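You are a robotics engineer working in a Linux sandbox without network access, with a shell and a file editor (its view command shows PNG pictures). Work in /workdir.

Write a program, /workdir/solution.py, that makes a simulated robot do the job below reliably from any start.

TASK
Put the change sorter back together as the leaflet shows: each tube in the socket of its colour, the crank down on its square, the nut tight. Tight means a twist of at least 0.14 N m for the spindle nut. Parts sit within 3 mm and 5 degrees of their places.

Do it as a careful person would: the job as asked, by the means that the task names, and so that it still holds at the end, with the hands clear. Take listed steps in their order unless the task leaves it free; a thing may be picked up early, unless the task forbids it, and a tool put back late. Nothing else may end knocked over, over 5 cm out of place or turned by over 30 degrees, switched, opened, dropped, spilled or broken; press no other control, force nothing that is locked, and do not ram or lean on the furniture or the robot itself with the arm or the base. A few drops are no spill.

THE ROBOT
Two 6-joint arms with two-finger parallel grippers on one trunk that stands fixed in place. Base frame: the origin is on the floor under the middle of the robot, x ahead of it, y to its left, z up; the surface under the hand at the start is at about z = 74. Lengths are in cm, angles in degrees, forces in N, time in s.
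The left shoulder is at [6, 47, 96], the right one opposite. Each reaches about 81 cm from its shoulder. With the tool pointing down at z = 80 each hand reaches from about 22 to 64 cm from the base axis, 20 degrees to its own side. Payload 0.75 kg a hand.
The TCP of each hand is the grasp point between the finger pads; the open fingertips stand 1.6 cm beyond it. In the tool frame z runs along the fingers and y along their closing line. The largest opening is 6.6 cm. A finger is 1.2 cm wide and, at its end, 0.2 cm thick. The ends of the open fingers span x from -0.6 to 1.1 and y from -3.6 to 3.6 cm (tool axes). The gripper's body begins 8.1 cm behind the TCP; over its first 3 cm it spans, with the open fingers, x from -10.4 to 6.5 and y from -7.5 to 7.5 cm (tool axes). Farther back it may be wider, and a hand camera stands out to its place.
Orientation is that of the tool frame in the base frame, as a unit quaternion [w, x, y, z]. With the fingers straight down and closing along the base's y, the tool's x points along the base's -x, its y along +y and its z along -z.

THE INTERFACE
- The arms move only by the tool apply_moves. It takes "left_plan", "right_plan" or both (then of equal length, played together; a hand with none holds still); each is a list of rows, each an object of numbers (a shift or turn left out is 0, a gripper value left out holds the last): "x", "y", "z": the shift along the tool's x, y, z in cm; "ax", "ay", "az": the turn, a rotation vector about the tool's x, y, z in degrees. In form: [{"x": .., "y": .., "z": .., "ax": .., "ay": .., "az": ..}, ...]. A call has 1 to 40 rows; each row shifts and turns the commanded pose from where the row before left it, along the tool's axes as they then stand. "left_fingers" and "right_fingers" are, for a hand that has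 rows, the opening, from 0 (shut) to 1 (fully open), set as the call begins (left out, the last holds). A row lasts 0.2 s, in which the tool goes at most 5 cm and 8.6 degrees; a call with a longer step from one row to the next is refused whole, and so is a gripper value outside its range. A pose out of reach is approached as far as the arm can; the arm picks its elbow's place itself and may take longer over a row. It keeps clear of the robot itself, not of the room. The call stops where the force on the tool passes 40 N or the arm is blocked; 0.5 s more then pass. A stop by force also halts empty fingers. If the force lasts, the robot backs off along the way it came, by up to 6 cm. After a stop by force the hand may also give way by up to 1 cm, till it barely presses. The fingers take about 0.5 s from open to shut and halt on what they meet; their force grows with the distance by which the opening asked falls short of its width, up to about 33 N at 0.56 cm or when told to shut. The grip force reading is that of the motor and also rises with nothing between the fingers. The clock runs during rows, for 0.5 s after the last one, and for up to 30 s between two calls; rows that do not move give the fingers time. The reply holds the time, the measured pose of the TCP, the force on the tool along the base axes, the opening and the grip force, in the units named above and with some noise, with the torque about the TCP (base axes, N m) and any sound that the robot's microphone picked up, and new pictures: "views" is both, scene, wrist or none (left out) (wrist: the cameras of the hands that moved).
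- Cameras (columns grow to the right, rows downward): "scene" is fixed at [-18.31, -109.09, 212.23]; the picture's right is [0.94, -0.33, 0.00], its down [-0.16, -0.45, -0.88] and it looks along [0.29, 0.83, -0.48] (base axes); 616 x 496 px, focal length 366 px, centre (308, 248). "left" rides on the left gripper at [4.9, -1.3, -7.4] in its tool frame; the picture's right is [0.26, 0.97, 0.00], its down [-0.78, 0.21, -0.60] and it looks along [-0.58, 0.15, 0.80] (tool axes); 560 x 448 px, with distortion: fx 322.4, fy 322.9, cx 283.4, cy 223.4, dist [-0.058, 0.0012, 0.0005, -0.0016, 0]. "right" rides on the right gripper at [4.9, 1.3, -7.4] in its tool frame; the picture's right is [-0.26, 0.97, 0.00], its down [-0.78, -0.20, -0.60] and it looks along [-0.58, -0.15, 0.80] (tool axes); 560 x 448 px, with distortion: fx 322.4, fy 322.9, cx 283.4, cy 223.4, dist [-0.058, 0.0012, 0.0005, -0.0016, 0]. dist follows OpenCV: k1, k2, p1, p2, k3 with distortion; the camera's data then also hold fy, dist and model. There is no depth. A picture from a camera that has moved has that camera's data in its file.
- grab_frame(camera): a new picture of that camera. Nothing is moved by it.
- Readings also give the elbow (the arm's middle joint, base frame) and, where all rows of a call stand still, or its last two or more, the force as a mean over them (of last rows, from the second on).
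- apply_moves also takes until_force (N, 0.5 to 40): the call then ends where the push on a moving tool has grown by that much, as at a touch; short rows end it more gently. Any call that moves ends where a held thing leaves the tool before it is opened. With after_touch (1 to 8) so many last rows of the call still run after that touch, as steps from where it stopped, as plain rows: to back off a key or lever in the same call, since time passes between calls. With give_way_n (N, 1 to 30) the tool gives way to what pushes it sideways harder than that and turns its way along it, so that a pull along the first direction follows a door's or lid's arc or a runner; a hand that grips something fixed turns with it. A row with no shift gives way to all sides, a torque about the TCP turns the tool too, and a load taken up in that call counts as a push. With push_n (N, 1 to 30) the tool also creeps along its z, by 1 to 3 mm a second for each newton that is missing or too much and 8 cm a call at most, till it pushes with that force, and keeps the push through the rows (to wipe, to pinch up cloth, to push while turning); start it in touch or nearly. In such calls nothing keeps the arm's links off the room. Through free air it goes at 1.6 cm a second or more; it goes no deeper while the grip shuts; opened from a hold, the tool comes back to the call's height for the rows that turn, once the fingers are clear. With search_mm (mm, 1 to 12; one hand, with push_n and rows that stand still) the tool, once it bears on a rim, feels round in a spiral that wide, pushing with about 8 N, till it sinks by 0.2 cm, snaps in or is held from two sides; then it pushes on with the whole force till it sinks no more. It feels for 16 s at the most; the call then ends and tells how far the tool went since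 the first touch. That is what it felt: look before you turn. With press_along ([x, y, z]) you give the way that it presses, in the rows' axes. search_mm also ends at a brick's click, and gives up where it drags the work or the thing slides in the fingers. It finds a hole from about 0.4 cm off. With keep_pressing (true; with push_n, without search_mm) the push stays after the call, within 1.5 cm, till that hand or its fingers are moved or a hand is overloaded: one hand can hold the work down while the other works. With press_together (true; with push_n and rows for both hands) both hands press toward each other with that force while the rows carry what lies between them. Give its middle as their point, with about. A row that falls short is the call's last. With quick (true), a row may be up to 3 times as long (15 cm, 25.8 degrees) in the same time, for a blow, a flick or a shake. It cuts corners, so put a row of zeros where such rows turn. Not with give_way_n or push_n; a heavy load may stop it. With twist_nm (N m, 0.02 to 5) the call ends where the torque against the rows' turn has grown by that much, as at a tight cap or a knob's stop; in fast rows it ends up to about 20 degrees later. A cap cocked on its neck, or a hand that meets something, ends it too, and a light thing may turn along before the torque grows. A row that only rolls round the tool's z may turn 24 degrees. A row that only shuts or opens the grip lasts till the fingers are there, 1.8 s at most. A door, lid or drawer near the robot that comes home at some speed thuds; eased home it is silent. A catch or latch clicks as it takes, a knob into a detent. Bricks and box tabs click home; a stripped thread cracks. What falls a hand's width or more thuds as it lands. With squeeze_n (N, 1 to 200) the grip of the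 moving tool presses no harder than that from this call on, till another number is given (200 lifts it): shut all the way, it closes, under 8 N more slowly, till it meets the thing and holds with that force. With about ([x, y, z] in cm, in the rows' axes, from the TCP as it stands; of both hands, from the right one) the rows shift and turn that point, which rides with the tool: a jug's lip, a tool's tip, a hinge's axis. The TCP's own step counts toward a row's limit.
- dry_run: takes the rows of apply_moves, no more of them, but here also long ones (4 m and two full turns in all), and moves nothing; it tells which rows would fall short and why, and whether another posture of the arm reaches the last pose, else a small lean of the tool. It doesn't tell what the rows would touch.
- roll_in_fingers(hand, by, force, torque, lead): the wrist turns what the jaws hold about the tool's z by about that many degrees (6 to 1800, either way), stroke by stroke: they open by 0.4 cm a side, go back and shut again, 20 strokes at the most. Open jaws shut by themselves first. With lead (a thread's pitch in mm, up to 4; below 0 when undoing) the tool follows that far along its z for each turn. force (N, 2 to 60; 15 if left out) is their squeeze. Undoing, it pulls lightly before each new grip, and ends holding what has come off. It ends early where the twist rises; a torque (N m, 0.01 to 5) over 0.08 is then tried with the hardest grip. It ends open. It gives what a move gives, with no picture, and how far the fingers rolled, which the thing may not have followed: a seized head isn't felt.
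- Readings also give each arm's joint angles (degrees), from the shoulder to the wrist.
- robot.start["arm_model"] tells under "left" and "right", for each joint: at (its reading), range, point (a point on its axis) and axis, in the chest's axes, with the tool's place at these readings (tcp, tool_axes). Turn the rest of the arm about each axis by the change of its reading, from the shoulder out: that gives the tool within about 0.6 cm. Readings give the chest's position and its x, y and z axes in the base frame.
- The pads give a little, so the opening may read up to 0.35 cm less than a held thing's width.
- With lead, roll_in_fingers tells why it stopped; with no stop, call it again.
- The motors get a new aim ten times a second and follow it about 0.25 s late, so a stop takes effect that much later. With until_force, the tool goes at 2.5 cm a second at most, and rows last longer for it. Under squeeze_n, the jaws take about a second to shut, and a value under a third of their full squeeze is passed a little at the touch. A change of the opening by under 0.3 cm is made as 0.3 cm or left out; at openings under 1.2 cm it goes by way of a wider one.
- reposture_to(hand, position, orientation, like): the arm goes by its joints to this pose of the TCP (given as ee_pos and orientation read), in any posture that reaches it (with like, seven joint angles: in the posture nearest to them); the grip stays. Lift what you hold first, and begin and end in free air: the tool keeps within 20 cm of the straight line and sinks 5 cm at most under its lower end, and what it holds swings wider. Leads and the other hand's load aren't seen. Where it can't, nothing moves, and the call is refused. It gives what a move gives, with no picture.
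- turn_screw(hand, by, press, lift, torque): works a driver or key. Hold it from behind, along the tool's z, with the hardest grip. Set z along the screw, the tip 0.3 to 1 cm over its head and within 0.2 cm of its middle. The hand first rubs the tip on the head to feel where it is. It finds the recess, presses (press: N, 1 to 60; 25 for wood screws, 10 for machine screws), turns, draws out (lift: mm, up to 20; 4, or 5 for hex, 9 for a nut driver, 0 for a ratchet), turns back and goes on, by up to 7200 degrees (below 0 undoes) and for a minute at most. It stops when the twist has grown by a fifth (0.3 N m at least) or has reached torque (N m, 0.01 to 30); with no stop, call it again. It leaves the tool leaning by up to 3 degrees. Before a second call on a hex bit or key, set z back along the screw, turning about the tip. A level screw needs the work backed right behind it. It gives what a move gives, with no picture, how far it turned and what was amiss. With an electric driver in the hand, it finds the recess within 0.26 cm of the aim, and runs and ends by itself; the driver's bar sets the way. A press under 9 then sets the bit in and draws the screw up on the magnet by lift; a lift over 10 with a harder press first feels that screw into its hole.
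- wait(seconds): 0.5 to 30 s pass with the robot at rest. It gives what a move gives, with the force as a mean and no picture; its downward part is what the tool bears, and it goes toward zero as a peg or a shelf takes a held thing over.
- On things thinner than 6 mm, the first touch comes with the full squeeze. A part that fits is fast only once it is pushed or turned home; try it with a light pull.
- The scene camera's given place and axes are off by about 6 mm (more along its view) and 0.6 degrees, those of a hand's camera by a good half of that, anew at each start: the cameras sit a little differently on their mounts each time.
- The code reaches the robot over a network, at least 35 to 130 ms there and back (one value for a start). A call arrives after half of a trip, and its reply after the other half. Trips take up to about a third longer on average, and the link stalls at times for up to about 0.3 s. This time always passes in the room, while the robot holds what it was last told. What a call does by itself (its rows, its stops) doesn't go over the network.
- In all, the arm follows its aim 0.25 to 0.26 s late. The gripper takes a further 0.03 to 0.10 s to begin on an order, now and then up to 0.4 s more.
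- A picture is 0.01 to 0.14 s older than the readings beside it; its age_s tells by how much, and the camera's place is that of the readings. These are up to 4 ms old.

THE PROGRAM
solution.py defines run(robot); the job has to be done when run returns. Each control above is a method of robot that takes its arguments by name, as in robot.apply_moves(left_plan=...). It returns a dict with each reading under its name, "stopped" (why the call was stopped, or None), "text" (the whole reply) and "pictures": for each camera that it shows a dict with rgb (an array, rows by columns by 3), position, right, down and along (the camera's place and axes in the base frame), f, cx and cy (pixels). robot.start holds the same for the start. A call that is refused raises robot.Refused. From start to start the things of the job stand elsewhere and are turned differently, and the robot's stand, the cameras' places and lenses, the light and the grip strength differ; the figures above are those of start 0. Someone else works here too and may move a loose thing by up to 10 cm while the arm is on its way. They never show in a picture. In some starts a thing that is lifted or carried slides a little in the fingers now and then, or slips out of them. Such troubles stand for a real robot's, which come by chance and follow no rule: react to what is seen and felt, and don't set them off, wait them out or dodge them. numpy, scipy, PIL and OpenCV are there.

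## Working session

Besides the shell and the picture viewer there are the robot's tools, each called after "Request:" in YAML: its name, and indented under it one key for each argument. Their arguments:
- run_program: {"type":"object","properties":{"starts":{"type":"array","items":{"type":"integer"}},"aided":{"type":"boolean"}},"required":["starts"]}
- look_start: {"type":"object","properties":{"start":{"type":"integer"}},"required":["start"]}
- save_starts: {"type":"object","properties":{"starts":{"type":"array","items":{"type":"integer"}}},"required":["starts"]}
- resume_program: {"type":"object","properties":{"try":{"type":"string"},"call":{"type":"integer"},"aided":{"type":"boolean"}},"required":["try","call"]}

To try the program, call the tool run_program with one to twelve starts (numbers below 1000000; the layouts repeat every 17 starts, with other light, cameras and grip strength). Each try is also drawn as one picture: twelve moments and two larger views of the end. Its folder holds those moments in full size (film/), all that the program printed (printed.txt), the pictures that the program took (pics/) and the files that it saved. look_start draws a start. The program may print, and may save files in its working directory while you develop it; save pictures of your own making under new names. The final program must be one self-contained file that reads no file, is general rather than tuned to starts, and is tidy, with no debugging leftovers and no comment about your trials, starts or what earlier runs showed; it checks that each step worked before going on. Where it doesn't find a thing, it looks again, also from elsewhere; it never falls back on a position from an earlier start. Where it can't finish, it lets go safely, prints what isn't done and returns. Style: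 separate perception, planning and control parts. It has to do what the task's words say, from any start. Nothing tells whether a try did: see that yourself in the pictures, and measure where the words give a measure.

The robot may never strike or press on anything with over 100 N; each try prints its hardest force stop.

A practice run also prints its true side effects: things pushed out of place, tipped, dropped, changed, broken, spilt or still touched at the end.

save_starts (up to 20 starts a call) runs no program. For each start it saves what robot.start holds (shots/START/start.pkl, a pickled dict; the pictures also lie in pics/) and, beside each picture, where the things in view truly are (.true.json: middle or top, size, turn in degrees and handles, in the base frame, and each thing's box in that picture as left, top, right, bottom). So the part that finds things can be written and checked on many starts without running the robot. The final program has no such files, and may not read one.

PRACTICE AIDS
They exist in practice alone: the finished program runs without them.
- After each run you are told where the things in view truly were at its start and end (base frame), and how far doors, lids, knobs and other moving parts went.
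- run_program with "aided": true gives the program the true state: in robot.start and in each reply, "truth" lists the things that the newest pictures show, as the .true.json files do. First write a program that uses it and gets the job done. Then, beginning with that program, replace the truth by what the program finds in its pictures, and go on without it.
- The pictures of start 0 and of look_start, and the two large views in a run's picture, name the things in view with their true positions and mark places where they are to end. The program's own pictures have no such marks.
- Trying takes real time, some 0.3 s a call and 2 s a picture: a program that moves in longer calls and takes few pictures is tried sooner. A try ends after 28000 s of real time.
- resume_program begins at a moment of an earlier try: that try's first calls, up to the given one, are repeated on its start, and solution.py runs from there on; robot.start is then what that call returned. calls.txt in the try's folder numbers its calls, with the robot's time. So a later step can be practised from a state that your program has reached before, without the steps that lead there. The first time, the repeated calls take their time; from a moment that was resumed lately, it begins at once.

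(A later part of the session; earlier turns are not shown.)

```bash
cd /workdir; cat src/a_geometry.py src/c_robot.py
```

```text
"""Puts the change sorter together: tubes, shield, rail, bowl, disc, crank, nut.

Lengths are in cm and angles in degrees. A pose is a 4 x 4 matrix; a twist is a
shift followed by a rotation vector in radians.
"""
from collections import namedtuple
from itertools import permutations, product

import cv2
import numpy as np
from scipy.spatial.transform import Rotation


# =============================================================================
# Geometry
# =============================================================================

def turn(axis, degrees):
    """Pose, or array of poses, turned about a coordinate axis."""
    angle = np.radians(degrees)
    i, j = {'x': (1, 2), 'y': (2, 0), 'z': (0, 1)}[axis]
    pose = np.tile(np.eye(4), np.shape(angle) + (1, 1))
    pose[..., i, i] = pose[..., j, j] = np.cos(angle)
    pose[..., j, i] = np.sin(angle)
    pose[..., i, j] = -np.sin(angle)
    return pose


def shift(x=0.0, y=0.0, z=0.0):
    """Pose, or array of poses, shifted along the coordinate axes."""
    offset = np.stack(np.broadcast_arrays(x, y, z), -1)
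    pose = np.tile(np.eye(4), offset.shape[:-1] + (1, 1))
    pose[..., :3, 3] = offset
    return pose


DOWN = turn('y', 180)


def inverse(pose):
    return np.linalg.inv(pose)


def transform(pose, points):
    """Points (n x 3) carried by a pose, or by each of an array of poses."""
    return points @ np.swapaxes(pose[..., :3, :3], -1, -2) + pose[..., None, :3, 3]


def about(point, pose):
    """A turn, or array of turns, about this point in place of the origin."""
    return shift(*point) @ pose @ shift(*np.negative(point))


def twist_pose(twist):
    pose = shift(*twist[:3])
    pose[:3, :3] = cv2.Rodrigues(np.array(twist[3:], float))[0]
    return pose


def pose_twist(pose):
    return np.r_[pose[:3, 3], Rotation.from_matrix(pose[:3, :3]).as_rotvec()]


def adjoint(pose):
    """Matrix that takes a twist from the axes of a pose to those of its parent."""
    rotation = pose[:3, :3]
    matrix = np.zeros((6, 6))
    matrix[:3, :3] = matrix[3:, 3:] = rotation
    matrix[:3, 3:] = np.cross(pose[:3, 3], rotation.T).T
    return matrix


def gap(first, second):
    """Distance and angle between two poses."""
    twist = pose_twist(inverse(first) @ second)
    return np.linalg.norm(twist[:3]), np.degrees(np.linalg.norm(twist[3:]))


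def yaw_of(pose):
    return np.degrees(np.arctan2(pose[1, 0], pose[0, 0]))


def lean_of(pose):
    """Angle between the z axis of a pose and the vertical."""
    return np.degrees(np.arccos(np.clip(pose[..., 2, 2], -1, 1)))


def wrap(degrees, period=360):
    return (degrees + period / 2) % period - period / 2


def unit(vectors):
    return vectors / np.maximum(np.linalg.norm(vectors, axis=-1, keepdims=True), 1e-9)


Box = namedtuple('Box', 'x y z colour bevel', defaults=[0.03])
Ring = namedtuple('Ring', 'centre inner outer z colour bevel', defaults=[0.03])
Hole = namedtuple('Hole', 'centre radius z')
Outline = namedtuple('Outline', 'points tangents outward rim colours probes')


class Shape:
    """A rigid body made of boxes and upright rings, sampled along its edges."""

    def __init__(self, step, *pieces):
        self.step = step
        self.edges, self.walls, self.boxes, self.rings = [], [], [], []
        for piece in pieces:
            {Box: self._add_box, Ring: self._add_ring, Hole: self._add_hole}[type(piece)](*piece)
        self.edges = np.vstack(self.edges)
        self.walls = np.vstack(self.walls or [np.zeros((0, 5))])
        self.boxes = np.reshape(self.boxes, (-1, 8))
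        self.rings = np.reshape(self.rings, (-1, 7))
        points = self.edges[:, :3]
        self.low, self.high = points.min(0), points.max(0)
        self.centre, self.radius = (self.low + self.high) / 2, np.linalg.norm(self.high - self.low) / 2
        self.samples = points[np.unique(np.round(points / 1.3), axis=0, return_index=True)[1]]

    def _stations(self, low, high):
        count = max(1, round((high - low) / self.step))
        return low + (np.arange(count) + 0.5) / count * (high - low)

    def _add_edge(self, points, tangent, first_normal, second_normal, bevel, colour):
        vectors = np.broadcast_arrays(points, tangent, first_normal, second_normal)
        self.edges.append(np.hstack([*vectors, np.tile([bevel, colour], (len(points), 1))]))

    def _add_box(self, x, y, z, colour, bevel):
        limits, axes = np.sort([x, y, z], axis=1).astype(float), np.eye(3)
        self.boxes.append([*limits[:, 0], *limits[:, 1], bevel, colour])
        for along, i, j in product(range(3), (0, 1), (0, 1)):
            u, v = (along + 1) % 3, (along + 2) % 3
            low, high = limits[along]
            if high - low >= 0.35:
                points = (self._stations(low + bevel, high - bevel)[:, None] * axes[along]
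                          + limits[u, i] * axes[u] + limits[v, j] * axes[v])
                self._add_edge(points, axes[along], (2 * i - 1) * axes[u], (2 * j - 1) * axes[v],
                               bevel, colour)

    def _add_circle(self, centre, radius, z, up, outward, bevel, colour):
        count = max(14, round(2 * np.pi * radius / self.step))
        radial = turn('z', np.arange(count) * 360 / count)[:, :3, 0]
        self._add_edge(np.r_[centre, z] + radius * radial, np.cross([0, 0, 1], radial),
                       [0, 0, up], outward * radial, bevel, colour)

    def _add_ring(self, centre, inner, outer, z, colour, bevel):
        self.rings.append([*centre, *z, inner, outer, bevel])
        for level, up in zip(z, (-1, 1)):
            self._add_circle(centre, outer, level, up, 1, bevel, colour)
            if inner > 0:
                self._add_circle(centre, inner, level, up, -1, 0, ANY)
        levels = self._stations(z[0] + bevel, z[1] - bevel)
        self.walls.append([[*centre, level, outer, colour] for level in levels])

    def _add_hole(self, centre, radius, z):
        self._add_circle(centre, radius, z, 1, -1, 0, ANY)

    def outline(self, eye):
        """Edge points that face the eye; rim marks those on a silhouette."""
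        points, tangents, first, second, bevel, colours = np.split(self.edges, [3, 6, 9, 12, 13], 1)
        sight = unit(eye - points)
        faces = np.stack([(first * sight).sum(1) > 0, (second * sight).sum(1) > 0])
        rim, facing = faces[0] != faces[1], faces.any(0)
        middle = unit(first + second)
        outward = unit(np.cross(tangents, sight))
        outward *= np.sign((outward * middle).sum(1, keepdims=True))
        points = points + bevel * (np.where(rim[:, None], outward, middle) - first - second)
        probes = points + (0.04 + 0.3 * bevel) * middle
        groups = [[column[facing] for column in (points, tangents, outward, rim, colours[:, 0], probes)]]

        offset = eye[:2] - self.walls[:, :2]
        ratio = self.walls[:, 3] / np.maximum(np.linalg.norm(offset, axis=1), 1e-6)
        walls, offset, ratio = self.walls[ratio < 0.83], offset[ratio < 0.83], ratio[ratio < 0.83]
        for side in (-1, 1):
            angle = np.arctan2(offset[:, 1], offset[:, 0]) + side * np.arccos(ratio)
            outward = np.c_[np.cos(angle), np.sin(angle), 0 * angle]
            points = walls[:, :3] + walls[:, 3:4] * outward
            groups.append([points, np.tile([0, 0, 1.0], (len(walls), 1)), outward,
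                           np.ones(len(walls), bool), walls[:, 4], points + 0.04 * outward])
        return Outline(*map(np.concatenate, zip(*groups)))

    def hides(self, points, eye):
        """Which of the points this body hides from the eye."""
        ray = eye - points
        ray[np.abs(ray) < 1e-9] = 1e-9
        hidden = np.zeros(len(points), bool)
        for box in self.boxes[self.boxes[:, 7] != GLASS]:
            inset = 0.3 * box[6]
            low, high = (box[:3] + inset - points) / ray, (box[3:6] - inset - points) / ray
            hidden |= (np.maximum(np.minimum(low, high).max(1), 0)
                       < np.minimum(np.maximum(low, high).min(1), 1))
        a = (ray[:, :2] ** 2).sum(1)
        for x, y, bottom, top, inner, outer, bevel in self.rings:
            offset = points[:, :2] - [x, y]
            b, c = (offset * ray[:, :2]).sum(1), (offset ** 2).sum(1)
            root = np.sqrt(np.maximum(b * b - a * (c - outer ** 2), 0))
            low = (bottom + 0.3 * bevel - points[:, 2]) / ray[:, 2]
            high = (top - 0.3 * bevel - points[:, 2]) / ray[:, 2]
            enter = np.maximum(np.maximum(np.minimum(low, high), (-b - root) / a), 0)
            leave = np.minimum(np.minimum(np.maximum(low, high), (-b + root) / a), 1)
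            widest = np.maximum(a * enter ** 2 + 2 * b * enter, a * leave ** 2 + 2 * b * leave) + c
            hidden |= (enter < leave) & (widest > inner ** 2)
        return hidden

    def resting(self, angles):
        """Poses of the body, over the origin of a floor, rolled about x by each of the angles."""
        poses = about((0, 0, self.centre[2]), turn('x', np.array(angles, float)))
        return shift(z=-transform(poses, self.edges[:, :3])[..., 2].min(-1)) @ poses

    def distance(self, points):
        """Signed distance from each point to the body."""
        def outside(excess):
            return np.linalg.norm(np.maximum(excess, 0), axis=1) + np.minimum(excess.max(1), 0)

        nearest = np.full(len(points), np.inf)
        for box in self.boxes:
            nearest = np.minimum(nearest, outside(np.maximum(box[:3] - points, points - box[3:6])))
        for x, y, bottom, top, inner, outer, _ in self.rings:
            radial = np.hypot(points[:, 0] - x, points[:, 1] - y)
            excess = np.c_[np.maximum(radial - outer, inner - radial if inner else -outer),
                           np.maximum(bottom - points[:, 2], points[:, 2] - top)]
            nearest = np.minimum(nearest, outside(excess))
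        return nearest


# =============================================================================
# Model of the robot
# =============================================================================

HANDS = ('left', 'right')
OTHER_HAND = {'left': 'right', 'right': 'left'}
SIDE = {'left': 1, 'right': -1}
SHOULDER = {'left': np.array([6, 47, 96.0]), 'right': np.array([6, -47, 96.0])}
ELBOW_OFFSET, LINK_LENGTH, HAND_LENGTH = 5.955, 30.0, 19.975
UPPER_ARM, KINK = np.hypot(ELBOW_OFFSET, LINK_LENGTH), np.arctan2(ELBOW_OFFSET, LINK_LENGTH)
JOINT_AXES = 'zyyzyz'
LINKS = [shift(), shift(ELBOW_OFFSET, 0, LINK_LENGTH), shift(z=LINK_LENGTH),
         shift(), shift(), shift(z=HAND_LENGTH)]
# The working range keeps away from the joint stops and the singular postures.
JOINT_LOW = np.array([-110, -70, 25, -120, 8, -170.0])
JOINT_HIGH = np.array([110, 70, 150, 120, 123, 170.0])
# Torque, in N cm, that bends each joint by a degree.
JOINT_STIFFNESS = np.array([140, 140, 140, 35, 35, 35])
FULL_OPENING = 6.6
CAMERA_MOUNT = {'left': twist_pose([4.8351, -1.3047, -7.3153, -0.5433, -0.4182, 1.2638]),
                'right': twist_pose([4.8365, 1.3097, -7.4198, -0.4483, -0.5821, 1.7600])}

# Sections of a finger: z, then the spans in x and, from the pad outward, in y.
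FINGER_SECTIONS = np.array([[1.62, -0.26, 0.74, 0.00, 0.15], [-3.5, -2.10, 1.80, 0.50, 2.47],
                            [-4.4, -2.50, 2.60, 0.55, 2.55], [-5.1, -2.70, 2.65, 0.55, 2.55],
                            [-7.3, -2.00, 1.90, 0.55, 2.55]])
# Balls that cover the gripper's body and the wrist: x, y, z, radius.
BODY_BALLS = np.array(
    [(x, y, -8.6, 1.8) for x in (-1.1, 1.5) for y in np.linspace(-6.4, 6.4, 7)]
    + [(x, y, z, 1.7) for x, z in ((5.4, -8.0), (4.0, -9.5)) for y in (-1.4, 1.4)]
    + [(x, y, -11.7, 2.7) for x in (-9.7, -7.2, -4.7) for y in (-1.0, 1.0)]
    + [(-0.7, 0, -12.0, 3.6), (0, 0, -16.0, 4.0), (0, 0, -20.0, 4.2)])
# The plate that both arms stand on.
PLINTH = Shape(9, Box((-30, 18.5), (-70, 70), (70, 82.5), BLACK))


def joint_margin(joints):
    """Degrees left to the nearest end of the working range."""
    return np.minimum(joints - JOINT_LOW, JOINT_HIGH - joints).min(-1)


def spare_reach(joints):
    """How much farther from the shoulder the wrist can go."""
    def reach(elbow):
        return (UPPER_ARM + LINK_LENGTH) * np.cos((np.radians(elbow) - KINK) / 2)

    return reach(JOINT_LOW[2]) - reach(joints[..., 2])


def joint_loads(joints):
    """Lever of the arm's weight at each joint, as a share of its greatest."""
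    q = np.radians(np.moveaxis(joints, -1, 0))
    upper, fore = np.sin(q[1] + 0.2), np.sin(q[1] + q[2])
    reach = np.cos(q[1] + q[2]) * np.cos(q[3]) * np.sin(q[4]) + fore * np.cos(q[4])
    roll = -fore * np.sin(q[3]) * np.sin(q[4])
    pitch = fore * np.cos(q[3]) * np.cos(q[4]) + np.cos(q[1] + q[2]) * np.sin(q[4])
    return np.stack([0 * fore, 0.55 * upper + 0.38 * fore + 0.07 * reach,
                     0.85 * fore + 0.15 * reach, roll, pitch, 0 * fore], -1)


def finger_corners(opening, levels):
    """Corners of both fingers' sections at these levels, as finger x level x corner x 3."""
    z, *spans = FINGER_SECTIONS[::-1].T
    x_low, x_high, y_low, y_high = (np.interp(levels, z, span) for span in spans)
    corners = np.array([[x, y + opening / 2, levels]
                        for x in (x_low, (x_low + x_high) / 2, x_high) for y in (y_low, y_high)])
    corners = corners.transpose(2, 0, 1)
    return np.stack([corners, corners * [1, -1, 1]])


def hand_balls(opening, coarse=False):
    """Balls, in the tool's axes, that cover the whole hand."""
    if coarse:
        middles = finger_corners(opening, np.array([0.8, -2, -5])).mean(2).reshape(-1, 3)
        return np.vstack([np.c_[middles, [0.9, 1.8, 2.5] * 2], BODY_BALLS])
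    tips = finger_corners(opening, np.r_[1.62:-3:-0.65, -3.5:-7.5:-0.9]).reshape(-1, 3)
    return np.vstack([np.c_[tips, np.interp(-tips[:, 2], [-1.6, 1, 5], [0, 0.05, 0.4])], BODY_BALLS])


def joint_twists(frames):
    """Twist of the tool, in base axes, for one degree of each joint."""
    axes = [frame[:3, 'xyz'.index(axis)] for frame, axis in zip(frames, JOINT_AXES)]
    points = [frame[:3, 3] for frame in frames]
    return np.radians(np.c_[np.cross(points, axes), axes].T)


class Linkage:
    """Relates an arm's joint readings to the poses of its links."""

    def __init__(self, hand):
        self.hand = hand
        # By joint: a fixed offset, a give in proportion to its load, and a passing flex.
        self.errors = np.zeros((3, 6))

    def _error(self, joints):
        offsets, give, flex = self.errors
        return offsets + give * joint_loads(joints) + flex

    def chain(self, joints):
        """Frames of the six joints, and the tool's pose."""
        frames, pose = [], shift(*SHOULDER[self.hand])
        for axis, angle, link in zip(JOINT_AXES, np.moveaxis(joints + self._error(joints), -1, 0), LINKS):
            frames.append(pose @ turn(axis, angle))
            pose = frames[-1] @ link
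        return frames, pose

    def tool(self, joints):
        return self.chain(joints)[1]

    def solve(self, pose, least_elbow=0):
        """Joint angles that come nearest to a pose, or to each of an array of poses."""
        wrist = pose[..., :3, 3] - HAND_LENGTH * pose[..., :3, 2] - SHOULDER[self.hand]
        cosine = ((wrist ** 2).sum(-1) - UPPER_ARM ** 2 - LINK_LENGTH ** 2) / (2 * UPPER_ARM * LINK_LENGTH)
        bend = np.maximum(np.arccos(np.clip(cosine, -1, 1)), np.radians(least_elbow) - KINK)
        waist = np.degrees(np.arctan2(wrist[..., 1], wrist[..., 0]))
        shoulder = np.degrees(np.arctan2(np.hypot(wrist[..., 0], wrist[..., 1]), wrist[..., 2]) - KINK
                              - np.arctan2(LINK_LENGTH * np.sin(bend), UPPER_ARM + LINK_LENGTH * np.cos(bend)))
        elbow = np.degrees(bend + KINK)
        rest = turn('y', -shoulder - elbow) @ turn('z', -waist) @ pose
        angles = np.stack([waist, shoulder, elbow, np.degrees(np.arctan2(rest[..., 1, 2], rest[..., 0, 2])),
                           lean_of(rest), np.degrees(np.arctan2(rest[..., 2, 1], -rest[..., 2, 0]))], -1)
        return angles - self._error(angles - self.errors[0])

    def stretch(self, joints):
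        """The way of the joints, as a unit vector, that takes the wrist straight away from the shoulder."""
        frames = self.chain(joints)[0]
        outward = unit(frames[3][:3, 3] - SHOULDER[self.hand])
        return unit(np.linalg.lstsq(joint_twists(frames), np.r_[outward, 0, 0, 0], rcond=None)[0])

    def balls(self, joints, carried):
        """Centres and radii of balls on the arm's links and of those that the tool carries."""
        frames, tool = self.chain(joints)
        shoulder, elbow, wrist = (frames[i][..., None, :3, 3] for i in (1, 2, 3))
        share = np.linspace(0, 1, 7)[:-1, None]
        centres = [transform(tool, carried[:, :3]), elbow + share * (wrist - elbow),
                   shoulder + share[3:] * (elbow - shoulder)]
        return np.concatenate(centres, -2), np.r_[carried[:, 3], np.full(9, 4.0)]

    def bend(self, joints, point):
        """Degrees by which each joint has to be led ahead to press down with 1 N at a point."""
        twists = np.degrees(joint_twists(self.chain(joints)[0]))
        return -(twists[2] + np.cross(twists[3:].T, point)[:, 2]) / JOINT_STIFFNESS

    def line(self, start, goal, step, angle_step):
        """Joint angles in a straight line to the goal, so close that the tool moves a step at most."""
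        tools = self.tool(np.linspace(start, goal, 9))
        moves = [gap(a, b) for a, b in zip(tools, tools[1:])]
        count = int(8 * (np.max(moves, 0) / [step, angle_step]).max()) + 1
        return np.linspace(start, goal, count + 1)[1:]


def read_joints(hand, reply):
    """Joint angles that best fit all of a reply's rounded readings."""
    waist, shoulder, _, elbow, roll, pitch, spin = reply[hand + '_joint angles']
    sign = -SIDE[hand]
    joints = np.array([sign * waist, shoulder, elbow, sign * roll, pitch, sign * spin])
    frames, tool = Linkage(hand).chain(joints)
    twists = joint_twists(frames)
    rows, misses = [np.eye(6) / 0.04], [np.zeros(6)]
    for key, point, used, spread in (('_ee_pos', tool[:3, 3], 6, 0.01),
                                     ('_elbow', frames[2][:3, 3], 2, 0.04)):
        motion = twists[:3] + np.cross(twists[3:].T, point).T
        rows.append(motion * (np.arange(6) < used) / spread)
        misses.append((reply[hand + key] - point) / spread)
    return joints + np.linalg.lstsq(np.vstack(rows), np.concatenate(misses), rcond=None)[0]
```

```bash
cd /workdir; cat src/i_tightening.py src/f_control.py
```

```text
# =============================================================================
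# Control: turning the nut and the crank
# =============================================================================

class Turning(Station):
    """A hand that turns a part about the spindle. Angles count clockwise from where its stroke starts."""

    OPENING, HEADROOM = 4.2, 0.1

    def tools(self, angles, lift=0.0):
        """Poses of the tool on the part, at these angles."""
        return self.tool_at(self.height() + self.HEADROOM + lift, turn('z', -np.asarray(angles)))

    def look(self, slide):
        """Looks at the part, which may have gone down that far, and at what may have turned with it."""
        self.world.loosen(self.name, covariance((0, 0, slide), 0))
        self.world.loosen('disc', covariance(0, (0, 0, 5)))
        self.world.loosen('base', on_table(0.2, 2))
        super().look(slide)
        if self.bench.vision.misses[self.name] >= 2:
            raise Trouble(f'the {self.name} is not on the spindle')

    def approach(self):
        """Brings the open fingers round the part."""
        bench = self.bench
        bench.make_way(self.hand, self.ahead())
        if not bench.travel(self.hand, self.linkage.solve(self.tools(0) @ shift(z=-APPROACH)), self.OPENING):
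            raise Trouble(f'no way to the {self.name}')
        self.watch()
        self.look(0.2)
        bench.glide(self.hand, self.tools(0) @ shift(z=-2.5))
        self.look(0.1)
        bench.glide(self.hand, self.tools(0), 0.8, learn=False)

    def take_hold(self, squeeze):
        """Shuts the fingers at the start of the stroke, until they are found to be on the part."""
        for _ in range(3):
            if gap(self.world.pose(self.hand), self.tools(0))[0] > 0.25:
                self.bench.glide(self.hand, self.tools(0), learn=False)
            self.arm.shut(squeeze)
            if -0.35 < self.arm.opening - self.grasp.width < 0.15:
                return
            note('missed', self.name, self.arm.opening)
            self.arm.set_fingers(self.OPENING)
            self.bench.glide(self.hand, self.tools(0, 1.5), 0.5)
            self.look(0.2)
        raise Trouble(f'the fingers miss the {self.name}')


class Centring(Turning):
    """Turns the crank by its knob to the middle of its play on the square."""

    OPENING, SQUEEZE = 3.4, 6

    def __init__(self, bench):
        seat = Seat('base', bench.world.pose('crank', 'base'), 360, [Ledge(0)])
        super().__init__(bench, 'crank', seat, dict.fromkeys(HANDS, KNOB_GRASPS))
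        if np.isinf(self.cost):
            raise Trouble('no hand can turn the crank')

    def turn_to(self, angle):
        """Swings the hand to this angle; returns the one at which the crank is then seen."""
        self.bench.glide(self.hand, self.tools(angle), 0.5, learn=False)
        self.look(0)
        note('crank', angle, -yaw_of(self.offset()))
        return -yaw_of(self.offset())

    def run(self):
        """Takes up the play, so that the disc turns along, and goes back by half of it."""
        self.approach()
        self.take_hold(self.SQUEEZE)
        angle, excess = 2 * CRANK_PLAY, CRANK_PLAY / 2
        middle = self.turn_to(angle) - excess
        for _ in range(3):
            if abs(excess) > 1.5:
                angle -= excess
                excess = self.turn_to(angle) - middle
        self.arm.set_fingers(self.OPENING)
        self.bench.back_off(self.hand)


class Tightening(Turning):
    """Turns the nut down in strokes. The pads slip on it, so that the squeeze limits the twist."""

    LIGHT_SQUEEZE, FIRM_SQUEEZES = 3, (18, 20, 24, 24, HARDEST, HARDEST, HARDEST)
    WANTED_TWIST, LEAST_TWIST = 0.23, 0.18      # N m, over what the arm's friction gives
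    ROUNDS = 40

    def __init__(self, bench):
        super().__init__(bench, 'nut', SEATS['nut'], dict.fromkeys(HANDS, PARTS['nut'].grasps))
        if np.isinf(self.cost):
            raise Defeat('no hand can turn the nut')
        self.stages = np.arange(8, min(self.span, 56) + 1, 8)
        self.idle_twist = None

    def remaining(self):
        """How far the nut still has to go down."""
        return self.height() + self.seat.thread

    def sweep(self, end, lift=0.0, **options):
        """Swings the hand about the spindle to this angle of the stroke; tells if nothing stopped it."""
        start = self.span / 2 - yaw_of(self.grip() @ inverse(self.tools(self.span / 2))
                                       @ self.world.pose(self.hand) @ inverse(self.grip()))
        step = np.interp(180 - lean_of(self.grip()), [0, 45], [7.5, 5])
        angles = np.linspace(start, end, int(abs(end - start) / step) + 2)[1:]
        path = self.bench.reach(self.hand, self.tools(angles, lift * (angles != end)))
        try:
            self.arm.follow(path, **options)
        except Trouble:
            return False
        return True

    def swing_back(self):
        """Opens the fingers and takes them back to the start of the stroke."""
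        self.arm.set_fingers(self.OPENING)
        if not self.sweep(0, 0.25):
            note('swing back stopped')
            self.look(0.2)
            self.sweep(0, 0.25)

    def run_down(self):
        """Gives the nut up to a turn with a light squeeze; tells if it is still free to go on.

        Near the end the strokes are short, since pads that slip far on a stopped nut roll off it.
        """
        before = self.remaining()
        span, wanted = (self.span, before - 0.07) if before > 0.14 else (min(self.span, 70), before + 0.08)
        advance = THREAD_PITCH * span / 360
        count = int(np.clip(wanted / advance, 2, 400 / span))
        for index in range(count):
            self.take_hold(self.LIGHT_SQUEEZE)
            held = self.sweep(span, learn=False, relax=False) and self.arm.opening > self.grasp.width - 0.35
            self.swing_back()
            note('stroke', held)
            if not held or (count - index) % 2:
                self.look(0.1)
        return self.remaining() > 0.02 and before - self.remaining() > 0.3 * count * advance

    def feel_centre(self):
        """Takes it that a firm squeeze has drawn the nut midway between the pads."""
        held = self.world.pose('nut', self.hand)
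        across = adjoint(held)[1]
        miss = transform(held, PARTS['nut'].shape.centre[None])[0, 1]
        note('centre', miss)
        self.world.loosen('base', on_table(0.1, 0.3))
        self.world.observe(self.hand, 'nut', shift(y=-miss) @ held, np.outer(across, across) / 0.04 ** 2)

    def twists(self, idle=0.0):
        """Turns the hand stage by stage until its twist is enough, and back; returns the twist at each stage."""
        twists = []
        for angle in self.stages:
            if max(twists, default=0) >= self.WANTED_TWIST or not self.sweep(angle, learn=False, relax=False):
                break
            twists.append(self.arm.twist() - idle)
        note('twists', np.array([*twists, 0, 0][:9] if len(twists) == 6 else twists), idle)
        self.swing_back()
        return twists or [0]

    def firm_stroke(self, squeeze):
        """One short stroke with a firm squeeze; returns the greatest twist that the nut took."""
        if self.idle_twist is None:
            self.idle_twist = np.median(self.twists())
        self.take_hold(squeeze)
        self.feel_centre()
        twist = max(self.twists(self.idle_twist))
        self.look(0.15)
        if self.bench.vision.misses['base']:
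            raise Trouble('the base has turned with the nut')
        return twist

    def run(self):
        """Runs the nut down with a light squeeze, and squeezes harder each time it goes no further."""
        self.approach()
        twists, free = [], True
        for _ in range(self.ROUNDS):
            if free:
                free = self.run_down()
            else:
                twists.append(self.firm_stroke(self.FIRM_SQUEEZES[len(twists)]))
                free = twists[-1] < self.LEAST_TWIST
                if free and self.remaining() > 0.1:
                    twists = []
            note('strokes', free, self.remaining(), np.array(twists))
            if sum(twist >= self.WANTED_TWIST for twist in twists) >= 2 or len(twists) == len(self.FIRM_SQUEEZES):
                break
        self.bench.back_off(self.hand)
        if self.remaining() > 0.2 or max(twists, default=0) < self.LEAST_TWIST:
            raise Trouble('the nut is not tight')


# =============================================================================
# Control
# =============================================================================

HARDEST = 200       # the squeeze that sets the fingers no limit


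class Trouble(Exception):
    """A step did not go as planned, and may be tried again."""


class Defeat(Exception):
    """The job cannot be finished."""


class Arm:
    """Drives one soft arm in joint angles, making up for its sag and its friction."""

    SAG = np.array([0, 1.3, 0.5, 0, 0, 0])
    FRICTION = np.array([0.25, 0.3, 0.3, 0.2, 0.25, 0.2])
    LOADED_FRICTION = np.array([0, 0.5, 0.25, 0, 0, 0])
    MOST_LAG = np.array([1.0, 0.4])
    COMMAND_LOW = np.array([-174, -103, 15, -174, -104, -174])
    COMMAND_HIGH = np.array([174, 69.8, 177, 174, 125, 174])

    def __init__(self, robot, hand, on_reply):
        self.robot, self.hand, self.on_reply = robot, hand, on_reply
        self.nominal = Linkage(hand)
        # By joint: what its sag and its friction differ from the model, and the covariance of the two.
        self.lags = np.zeros((6, 2))
        self.lag_spread = np.tile(np.diag([0.3, 0.15]) ** 2, (6, 1, 1))
        self.reply, self.opening = robot.start, robot.start[hand + '_gripper_width']
        self.command = self.joints = read_joints(hand, robot.start)

    def note(self, reply):
        self.reply, self.joints = reply, read_joints(self.hand, reply)
        self.opening = reply[self.hand + '_gripper_width']
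        self.on_reply(reply)

    def _command_for(self, joints, heading=0):
        loads = joint_loads(joints)
        sag = self.SAG * loads + self.lags[:, 0]
        friction = self.FRICTION + self.LOADED_FRICTION * np.abs(loads) + self.lags[:, 1]
        return np.clip(joints - sag + friction * heading, self.COMMAND_LOW, self.COMMAND_HIGH)

    def _learn(self, start, goal, heading):
        """Corrects each moved joint's sag and friction by where it came to rest."""
        travel, miss, stretch = np.abs(goal - start), self.joints - goal, self.nominal.stretch(goal)
        # A nearly straight arm stops short of stretching out, which tells nothing about its joints.
        miss -= np.interp(goal[2], [40, 55], [1, 0]) * (miss @ stretch) * stretch
        self.lag_spread += np.diag([0.2, 0.06]) ** 2 * min(travel[:5].max() / 40 + 0.004, 1)
        for joint in np.flatnonzero(np.abs(heading) == 1):
            row, spread = np.array([1, -heading[joint]]), self.lag_spread[joint]
            gain = spread @ row / (row @ spread @ row + 0.17 ** 2)
            lags = self.lags[joint] + gain * np.clip(miss[joint], -1, 1)
            self.lags[joint] = np.clip(lags, -self.MOST_LAG, self.MOST_LAG)
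            self.lag_spread[joint] -= np.outer(gain, row @ spread)

    def take_over(self):
        """Sets the commanded pose outright, to where it holds the arm as it stands."""
        self.command = self._command_for(self.joints)
        pose = self.nominal.tool(self.command)
        orientation = np.roll(Rotation.from_matrix(pose[:3, :3]).as_quat(), 1)
        try:
            self.note(self.robot.reposture_to(hand=self.hand, position=pose[:3, 3].tolist(),
                                              orientation=orientation.tolist()))
        except self.robot.Refused:
            self.command = self.joints

    def _rows_to(self, command):
        """Rows from the last commanded pose to this one."""
        rows = []
        for joints in self.nominal.line(self.command, command, 4.8, 8.3):
            twist = pose_twist(inverse(self.nominal.tool(self.command)) @ self.nominal.tool(joints))
            values = np.r_[twist[:3], np.degrees(twist[3:])].tolist()
            rows.append(dict(zip(('x', 'y', 'z', 'ax', 'ay', 'az'), values)))
            self.command = joints
        return rows

    def _send(self, rows, **options):
        for first in range(0, len(rows), 40):
            last = first + 40 >= len(rows)
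            chosen = {key: value for key, value in options.items() if last or key != 'views'}
            try:
                self.note(self.robot.apply_moves(**{self.hand + '_plan': rows[first:first + 40]}, **chosen))
                stop = self.reply['stopped'] or ('out of reach' in self.reply['text'] and 'a row fell short')
            except self.robot.Refused as refusal:
                stop = refusal
            if stop:
                self.take_over()
                raise Trouble(f'the {self.hand} arm was stopped ({stop})')

    def follow(self, path, dwell=1, learn=True, relax=True, **options):
        """Moves through these joint angles, one to a row, then eases off so that no joint creeps on."""
        start, rows, heading = self.joints, [], np.zeros(6)
        for previous, joints in zip([start, *path], path):
            heading = np.clip(heading + (joints - previous) / 0.12, -1, 1)
            rows += self._rows_to(self._command_for(joints, heading))
        rows += [{}] * dwell
        if relax:
            rows += self._rows_to(self._command_for(path[-1]))
        self._send(rows, **options)
        if learn:
            self._learn(start, path[-1], heading)

    def hold(self, rows=1, **options):
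        """Stands still for some rows."""
        self._send([{}] * rows, **options)

    def set_fingers(self, opening, **options):
        self.hold(3, **{self.hand + '_fingers': min(opening / FULL_OPENING, 1.0)}, **options)

    def shut(self, squeeze=HARDEST):
        self.set_fingers(0, squeeze_n=squeeze)

    def twist(self):
        """The torque about the vertical on the tool, with the joints' friction in it."""
        return self.reply[self.hand + '_wrist_torque'][2]
```

```bash
cd /workdir; cat src/j_assembly.py
```

```text
# =============================================================================
# Control: the steps of the job
# =============================================================================

class Assembly:
    """Takes each part to its seat, in the leaflet's order."""

    ATTEMPTS, TRIES_TO_A_GRASP = 16, 3
    SHIELD_TIPS = np.arange(-48, 49, 6)

    def __init__(self, bench):
        self.bench, self.world = bench, bench.world

    def prepare(self):
        for arm in self.bench.arms.values():
            arm.take_over()
        self.bench.look(*HANDS)
        self.bench.survey()
        self.bench.front = min(self.bench.points_on(name, 200)[:, 0].min() for name in PARTS)

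    def is_seated(self, name, seat):
        """Whether a part is, as last seen, down on a seat all round."""
        if not (self.world.knows(name) and self.world.knows(seat.host)) or self.world.holders[name] in HANDS:
            return False
        part, offset = PARTS[name], inverse(seat.pose) @ self.world.pose(name, seat.host)
        offset = shift(z=np.clip(-offset[2, 3], 0, seat.thread)) @ offset
        level = part.key[1][2]
        points = [(0, 0, level), *product(*zip(part.shape.low[:2], part.shape.high[:2]), [level])]
        moves = transform(offset, np.array(points)) - points
        return (np.abs(moves[:, 2]).max() < 0.4 and np.linalg.norm(moves[0]) < 0.5
                and abs(wrap(yaw_of(offset), seat.turns)) < 10)

    def plan(self, name):
        """The transfer that takes a part to its seat, or nearer to it."""
        bench, world, seat = self.bench, self.world, SEATS[name]
        part, pose, obstacles = PARTS[name], world.pose(name), bench.obstacles(without=[name])
        linkages, fallen = world.linkages.values(), lean_of(pose) > FALLEN
        any_way = part._replace(grasps=[*part.grasps, *part.righting.grasps])
        if name == 'disc':
            seat = looking_ahead(linkages, world.pose(seat.host), seat, PARTS['crank'], SEATS['crank'])
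        task = pose, world.pose(seat.host), seat, obstacles
        if name == 'shield':
            task = linkages, any_way if fallen else part, *task, self.SHIELD_TIPS
            direct = plan_transfer(*task)
            if direct.cost < 25:
                return direct
            best = cheapest([direct, plan_passing(*task)])
            if best.hand is None and fallen:
                return plan_transfer(*task[:3], world.pose('stand'), STAND_SEAT, *task[5:])
            return best
        direct = plan_transfer(linkages, part, *task)
        if direct.cost < 9 and not fallen:
            return direct
        detour = NO_TRANSFER if fallen else plan_relay(linkages, part, *task, bench.random)
        if detour.hand is None and (fallen or direct.hand is None):
            detour = plan_righting(linkages, any_way, pose, obstacles, bench.random)
        return detour if detour.cost + 3 * (not fallen) < direct.cost else direct

    def take_hold(self, name, transfer):
        """Shuts the fingers on a part; returns its pose in the hand."""
        bench, world, hand, grasp = self.bench, self.world, transfer.hand, transfer.grasp
        arm, linkage, holder = bench.arms[hand], world.linkages[hand], world.holders[name]
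        note('pick', name, hand, transfer.cost, 'lean %.0f tip %.0f' % (180 - lean_of(grasp.pose), transfer.tip), transfer.seat and transfer.seat.host)

        def taken():
            return world.pose(name) @ transfer.offset @ tipping(grasp, transfer.tip)

        def tool(back):
            return taken() @ grasp.pose @ shift(z=-back)

        postures = linkage.solve(np.array([tool(APPROACH), tool(0)]))
        if holder not in HANDS:
            bench.make_way(hand, postures)
        if not bench.travel(hand, postures[0], grasp.opening, holder not in HANDS):
            raise Trouble(f'no way to the {name}')
        if name not in bench.look(hand):
            bench.vision.misses[name] += 1
            raise Trouble(f'the {name} is not where it was')
        if np.isinf(station_costs(linkage, [grasp], taken()[None], LIFT, bench.obstacles(without=[name]), leeway=0.2)):
            raise Trouble(f'the {name} has been moved')
        bench.glide(hand, tool(3.5))
        bench.look(hand)
        if bench.vision.misses[name]:
            raise Trouble(f'the {name} is not where it was')
        bench.settle(hand, tool(1.0), 0.15, tries=2)
        bench.glide(hand, tool(0), 0.4, learn=False)
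        miss = pose_twist(inverse(world.pose(hand)) @ tool(0)) * [1, 0, 1, 0, 1, 0]
        if transfer.tip:
            if lean_of(world.pose(name)) > FALLEN:
                arm.shut(10)
            x, y, z = ((world.pose(name) @ transfer.offset - taken()) @ grasp.hinge)[:3, 3]
            bench.glide(hand, shift(x, y, max(z, 0)) @ tool(0), 0.5, learn=False)
        arm.shut()
        note('grip', name, arm.opening, grasp.width, miss)
        if not max(grasp.width - 0.6, 0.08) < arm.opening < grasp.width + 0.35:
            bench.vision.misses[name] += 1
            raise Trouble(f'the fingers missed the {name}')
        return twist_pose(miss) @ inverse(grasp.pose)

    def pick(self, name, transfer):
        """Takes hold of a part and lifts it clear."""
        bench, world, hand, grasp = self.bench, self.world, transfer.hand, transfer.grasp
        holder = world.holders[name]
        world.put(name, hand, self.take_hold(name, transfer), 0)
        pivot = adjoint(shift(*grasp.pose[:3, 3]))
        world.loosen(name, world.play(name, 0.15, 0.04) + pivot @ covariance(0, (0, 0, PARTS[name].swivel)) @ pivot.T)
        if holder in HANDS:
            bench.arms[holder].set_fingers(grasp.opening)
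            bench.back_off(holder)
        else:
            way = world.pose(name) @ grasp.hinge if transfer.tip else np.eye(4)
            bench.glide(hand, shift(*LIFT * way[:3, 2]) @ world.pose(hand), 1.0)
        bench.look(hand)

    def pass_on(self, name, meeting, transfer):
        """Holds a part out at this pose, where the other hand takes it."""
        giver = self.world.holders[name]
        if not self.bench.travel(giver, self.world.linkages[giver].solve(meeting @ self.world.pose(giver, name))):
            raise Trouble(f'no way to pass the {name} on')
        self.bench.look(giver)
        self.pick(name, transfer)

    def deliver(self, name, seat):
        """Takes a held part to a seat; if its grasp is no good for that, back to the table."""
        delivery = Delivery(self.bench, name, seat)
        if np.isinf(delivery.cost):
            delivery = Delivery(self.bench, name, self.parking(name))
        delivery.approach()
        checkpoint('hover ' + name)
        try:
            delivery.insert()
        except Trouble as trouble:
            note('trouble in seat', trouble)
            if self.grips(delivery.hand, name):
                delivery.rise_to(rise_over(delivery.seat))
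                raise
        delivery.release()
        self.confirm(delivery)

    def confirm(self, delivery):
        """Looks, if need be from several sides, whether a part has gone into its place."""
        bench, name = self.bench, delivery.name
        seen = name in bench.look(*delivery.cameras)
        for hand in (delivery.hand, OTHER_HAND[delivery.hand], delivery.hand):
            note('released', name, seen, pose_twist(delivery.offset()), self.is_seated(name, delivery.seat))
            if seen and (delivery.seat.host == 'table' or self.is_seated(name, delivery.seat)):
                return
            delivery.expect(0.5)
            seen = bench.inspect(hand, name)
        if not seen:
            bench.vision.lose(name)

    def parking(self, name):
        """A seat where a held part can be left."""
        if name == 'shield':
            return STAND_SEAT
        part, obstacles = PARTS[name], self.bench.obstacles(without=[name])
        seats = table_seats(part, (*part.righting.tilts, *part.righting.sides), obstacles, self.bench.random, 20)
        linkage = self.world.linkages[self.world.holders[name]]
        parked = plan_set_down(linkage, grasp_on(self.world, name), seats, obstacles)
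        if np.isinf(parked.cost):
            raise Trouble(f'no room to set the {name} down')
        return parked.seat

    def grips(self, hand, name):
        thinnest = min(grasp.width for grasp in (*PARTS[name].grasps, *PARTS[name].righting.grasps))
        return self.bench.arms[hand].opening > max(thinnest - 0.6, 0.08)

    def recover(self):
        """Brings the hands, and what is known of them, back to a safe state."""
        bench, world = self.bench, self.world
        for hand, arm in bench.arms.items():
            arm.hold()
            for name in bench.held(hand):
                if not self.grips(hand, name):
                    bench.vision.lose(name)
            room = bench.obstacles().arm_clearance(world.linkages[hand], arm.joints, bench.carried(hand))
            if room < 1.5 and not bench.held(hand):
                arm.set_fingers(min(arm.opening + 1.0, FULL_OPENING))
                bench.back_off(hand)

    def drag(self, drag):
        """Draws the base along by one of its posts."""
        bench, world, hand = self.bench, self.world, drag.transfer.hand
        bench.make_way(hand, world.linkages[hand].solve(drag.places @ drag.transfer.grasp.pose))
        self.take_hold('base', drag.transfer)
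        grip = world.pose(hand, 'base')
        try:
            if gap(world.pose('base'), drag.places[0])[0] > 0.8:
                raise Trouble('the base has been moved')
            tools = world.pose('base') @ inverse(drag.places[0]) @ drag.places @ grip
            bench.arms[hand].follow(bench.reach(hand, tools), learn=False)
            note('dragged', pose_twist(inverse(tools[-1]) @ world.pose(hand)), bench.arms[hand].reply[hand + '_force'])
            bench.glide(hand, world.pose(hand), learn=False)
        finally:
            world.put('base', 'table', upright(world.pose(hand) @ inverse(grip)), on_table(1.0, 5))
            bench.arms[hand].set_fingers(drag.transfer.grasp.opening)
            bench.back_off(hand)
        if not bench.inspect(hand, 'base'):
            bench.vision.lose('base')
        note('base', world.knows('base') and pose_twist(inverse(drag.places[-1]) @ world.pose('base')))

    def clear_away(self, name, places):
        """Moves a part to a spot on the table that the base does not pass on its way through these places."""
        obstacles = self.bench.obstacles(without=[name])
        # Hung under the table, the base takes up the spots and hinders no hand.
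        obstacles.bodies += [(PARTS['base'].shape, place @ DOWN) for place in places[::-3]]
        transfer = plan_righting(self.world.linkages.values(), PARTS[name], self.world.pose(name),
                                 obstacles, self.bench.random)
        if transfer.hand is None:
            raise Trouble(f'no room for the {name}')
        self.pick(name, transfer)
        self.deliver(name, transfer.seat)

    def load(self):
        """The base and the parts on it, by name, as bodies in its frame."""
        return {name: (PARTS[name].shape, self.world.pose(name, 'base')) for name in self.world.parts()
                if 'base' in (name, self.world.holders[name])}

    def move_base(self, ease):
        """Draws the base nearer and round if this measure of its pose is below 0."""
        bench, world = self.bench, self.world
        for _ in range(self.ATTEMPTS):
            try:
                bench.survey()
                note('facing', world.pose('base')[:2, 3], yaw_of(world.pose('base')), ease(world.pose('base')))
                if ease(world.pose('base')) > 0:
                    return
                for name in bench.held('left') + bench.held('right'):
                    self.deliver(name, self.parking(name))
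                bench.survey()
                load = self.load()
                loose = {name: (PARTS[name].shape, world.pose(name)) for name in SEATS if name not in (*load, 'shield')}
                drag = plan_drag(world.linkages.values(), world.pose('base'), ease, load.values(), loose,
                                 bench.obstacles(without=[*load, *loose]))
                if drag.places is None:
                    return
                if drag.blockers:
                    self.clear_away(drag.blockers[0], drag.places)
                else:
                    self.drag(drag)
            except Trouble as trouble:
                print(f'While moving the base: {trouble}.')
                note('trouble', trouble)
                self.recover()

    def bring_within_reach(self, name):
        """Looks again at a part that offers no grasp and, if it lies on the base, moves the base for it."""
        bench, world, part = self.bench, self.world, PARTS[name]
        if not bench.inspect('left' if world.pose(name)[1, 3] > 0 else 'right', name):
            return
        middle = transform(world.pose(name, 'base'), part.shape.centre[None])[0]
        if (np.abs(middle) < PARTS['base'].shape.high).all() and 'rail' not in bench.vision.fitted:
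            world.hand_over(name, 'base', 0)
            others = Obstacles(0, [body for other, body in self.load().items() if other != name])
            self.move_base(ease_of_rider(world.linkages.values(), part, world.pose(name, 'base'), others))

    def find_square(self):
        """Looks how the disc stands, since it turns freely on the spindle."""
        bench, world = self.bench, self.world
        points = transform(world.pose('disc'), HUB_SQUARE.samples)
        hands = sorted(HANDS, key=lambda hand: np.linalg.norm(world.pose(hand)[:3, 3] - points[0]))
        for hand, may_stay in zip([*hands[:1], *hands], (True, False, False)):
            if bench.view(hand, points, np.ones(len(points)), NEAR_VIEW._replace(may_stay=may_stay)):
                bench.look(hand)
                if bench.vision.find_square(bench.pictures[0]):
                    return

    def refit_tubes(self):
        """Sets in again any tube that has been knocked in its socket, for as long as the rail is not on."""
        bench, vision = self.bench, self.bench.vision
        for name in TUBES:
            if (name in vision.fitted and 'rail' not in vision.fitted and vision.misses[name]
                    and not any(bench.inspect(hand, name) for hand in HANDS) and vision.misses[name] > 1):
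                print(f'The {name} is no longer in its place.')
                del vision.fitted[name]
                vision.lose(name)
                self.fit(name)

    def fit(self, name):
        """Works on a part, from wherever it is found to be, until it is seen in its seat."""
        bench, world, seat, tries = self.bench, self.world, SEATS[name], 0
        for _ in range(self.ATTEMPTS):
            try:
                if not any(map(bench.held, HANDS)):
                    self.refit_tubes()
                bench.survey()
                if self.is_seated(name, SEATS[name]):
                    world.hand_over(name, SEATS[name].host, 0)
                    if SEATS[name].thread:
                        Tightening(bench).run()
                    bench.vision.fitted[name] = world.pose(name, 'base')
                    return
                if name in TUBES:
                    self.move_base(ease_of_seats)
                if world.holders[name] not in HANDS:
                    if name == 'crank':
                        self.find_square()
                    transfer = self.plan(name)
                    if transfer.hand is None:
                        self.bring_within_reach(name)
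                        raise Trouble('there was no grasp for it')
                    seat, tries = transfer.seat, 0
                    self.pick(name, transfer)
                    if transfer.passing:
                        self.pass_on(name, *transfer.passing)
                if tries:
                    world.unsettle(0.3)
                tries += 1
                self.deliver(name, seat if tries <= self.TRIES_TO_A_GRASP else self.parking(name))
            except Trouble as trouble:
                print(f'While fitting the {name}: {trouble}.')
                note('trouble', trouble)
                self.recover()
        raise Defeat(f'the {name} could not be fitted')

    def centre_crank(self):
        """Puts the crank square on the disc again if it has been turned since it was fitted."""
        turned = yaw_of(inverse(self.bench.vision.fitted['crank']) @ self.world.pose('crank', 'base'))
        note('crank turned', turned)
        for _ in range(3 if abs(turned) > 2 else 0):
            try:
                self.bench.survey()
                return Centring(self.bench).run()
            except Trouble as trouble:
                print(f'While centring the crank: {trouble}.')
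                self.recover()

    def withdraw(self):
        """Sets down what the hands still hold, and takes them clear of the work."""
        self.bench.wary = False
        for _ in range(3):
            try:
                self.recover()
                for hand in HANDS:
                    for name in self.bench.held(hand):
                        self.deliver(name, self.parking(name))
                if all([self.bench.rest(hand) for hand in HANDS]):
                    return
            except Trouble as trouble:
                print(f'While clearing the hands: {trouble}.')

    def run(self):
        """Does the job as far as it can; returns the parts that are not fitted."""
        pending = list(SEATS)
        try:
            self.prepare()
            checkpoint('surveyed')
            self.move_base(ease_of_seats)
            pending[:len(TUBES)] = plan_order(self.world.linkages.values(), self.world.pose('base'))
            for name in list(pending):
                self.fit(name)
                pending.remove(name)
                checkpoint('done ' + name)
            self.centre_crank()
            for hand in HANDS:
                self.bench.inspect(hand, 'base')
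        except (Trouble, Defeat) as reason:
            print(f'Stopped: {reason}.')
        self.withdraw()
        return [name for name, seat in SEATS.items()
                if name in pending or self.bench.vision.misses[name] > 2 or not self.is_seated(name, seat)]


def run(robot):
    undone = Assembly(Workbench(robot)).run()
    print('Not done: ' + ', '.join(undone) + '.' if undone else 'The change sorter is together and its nut is tight.')
```

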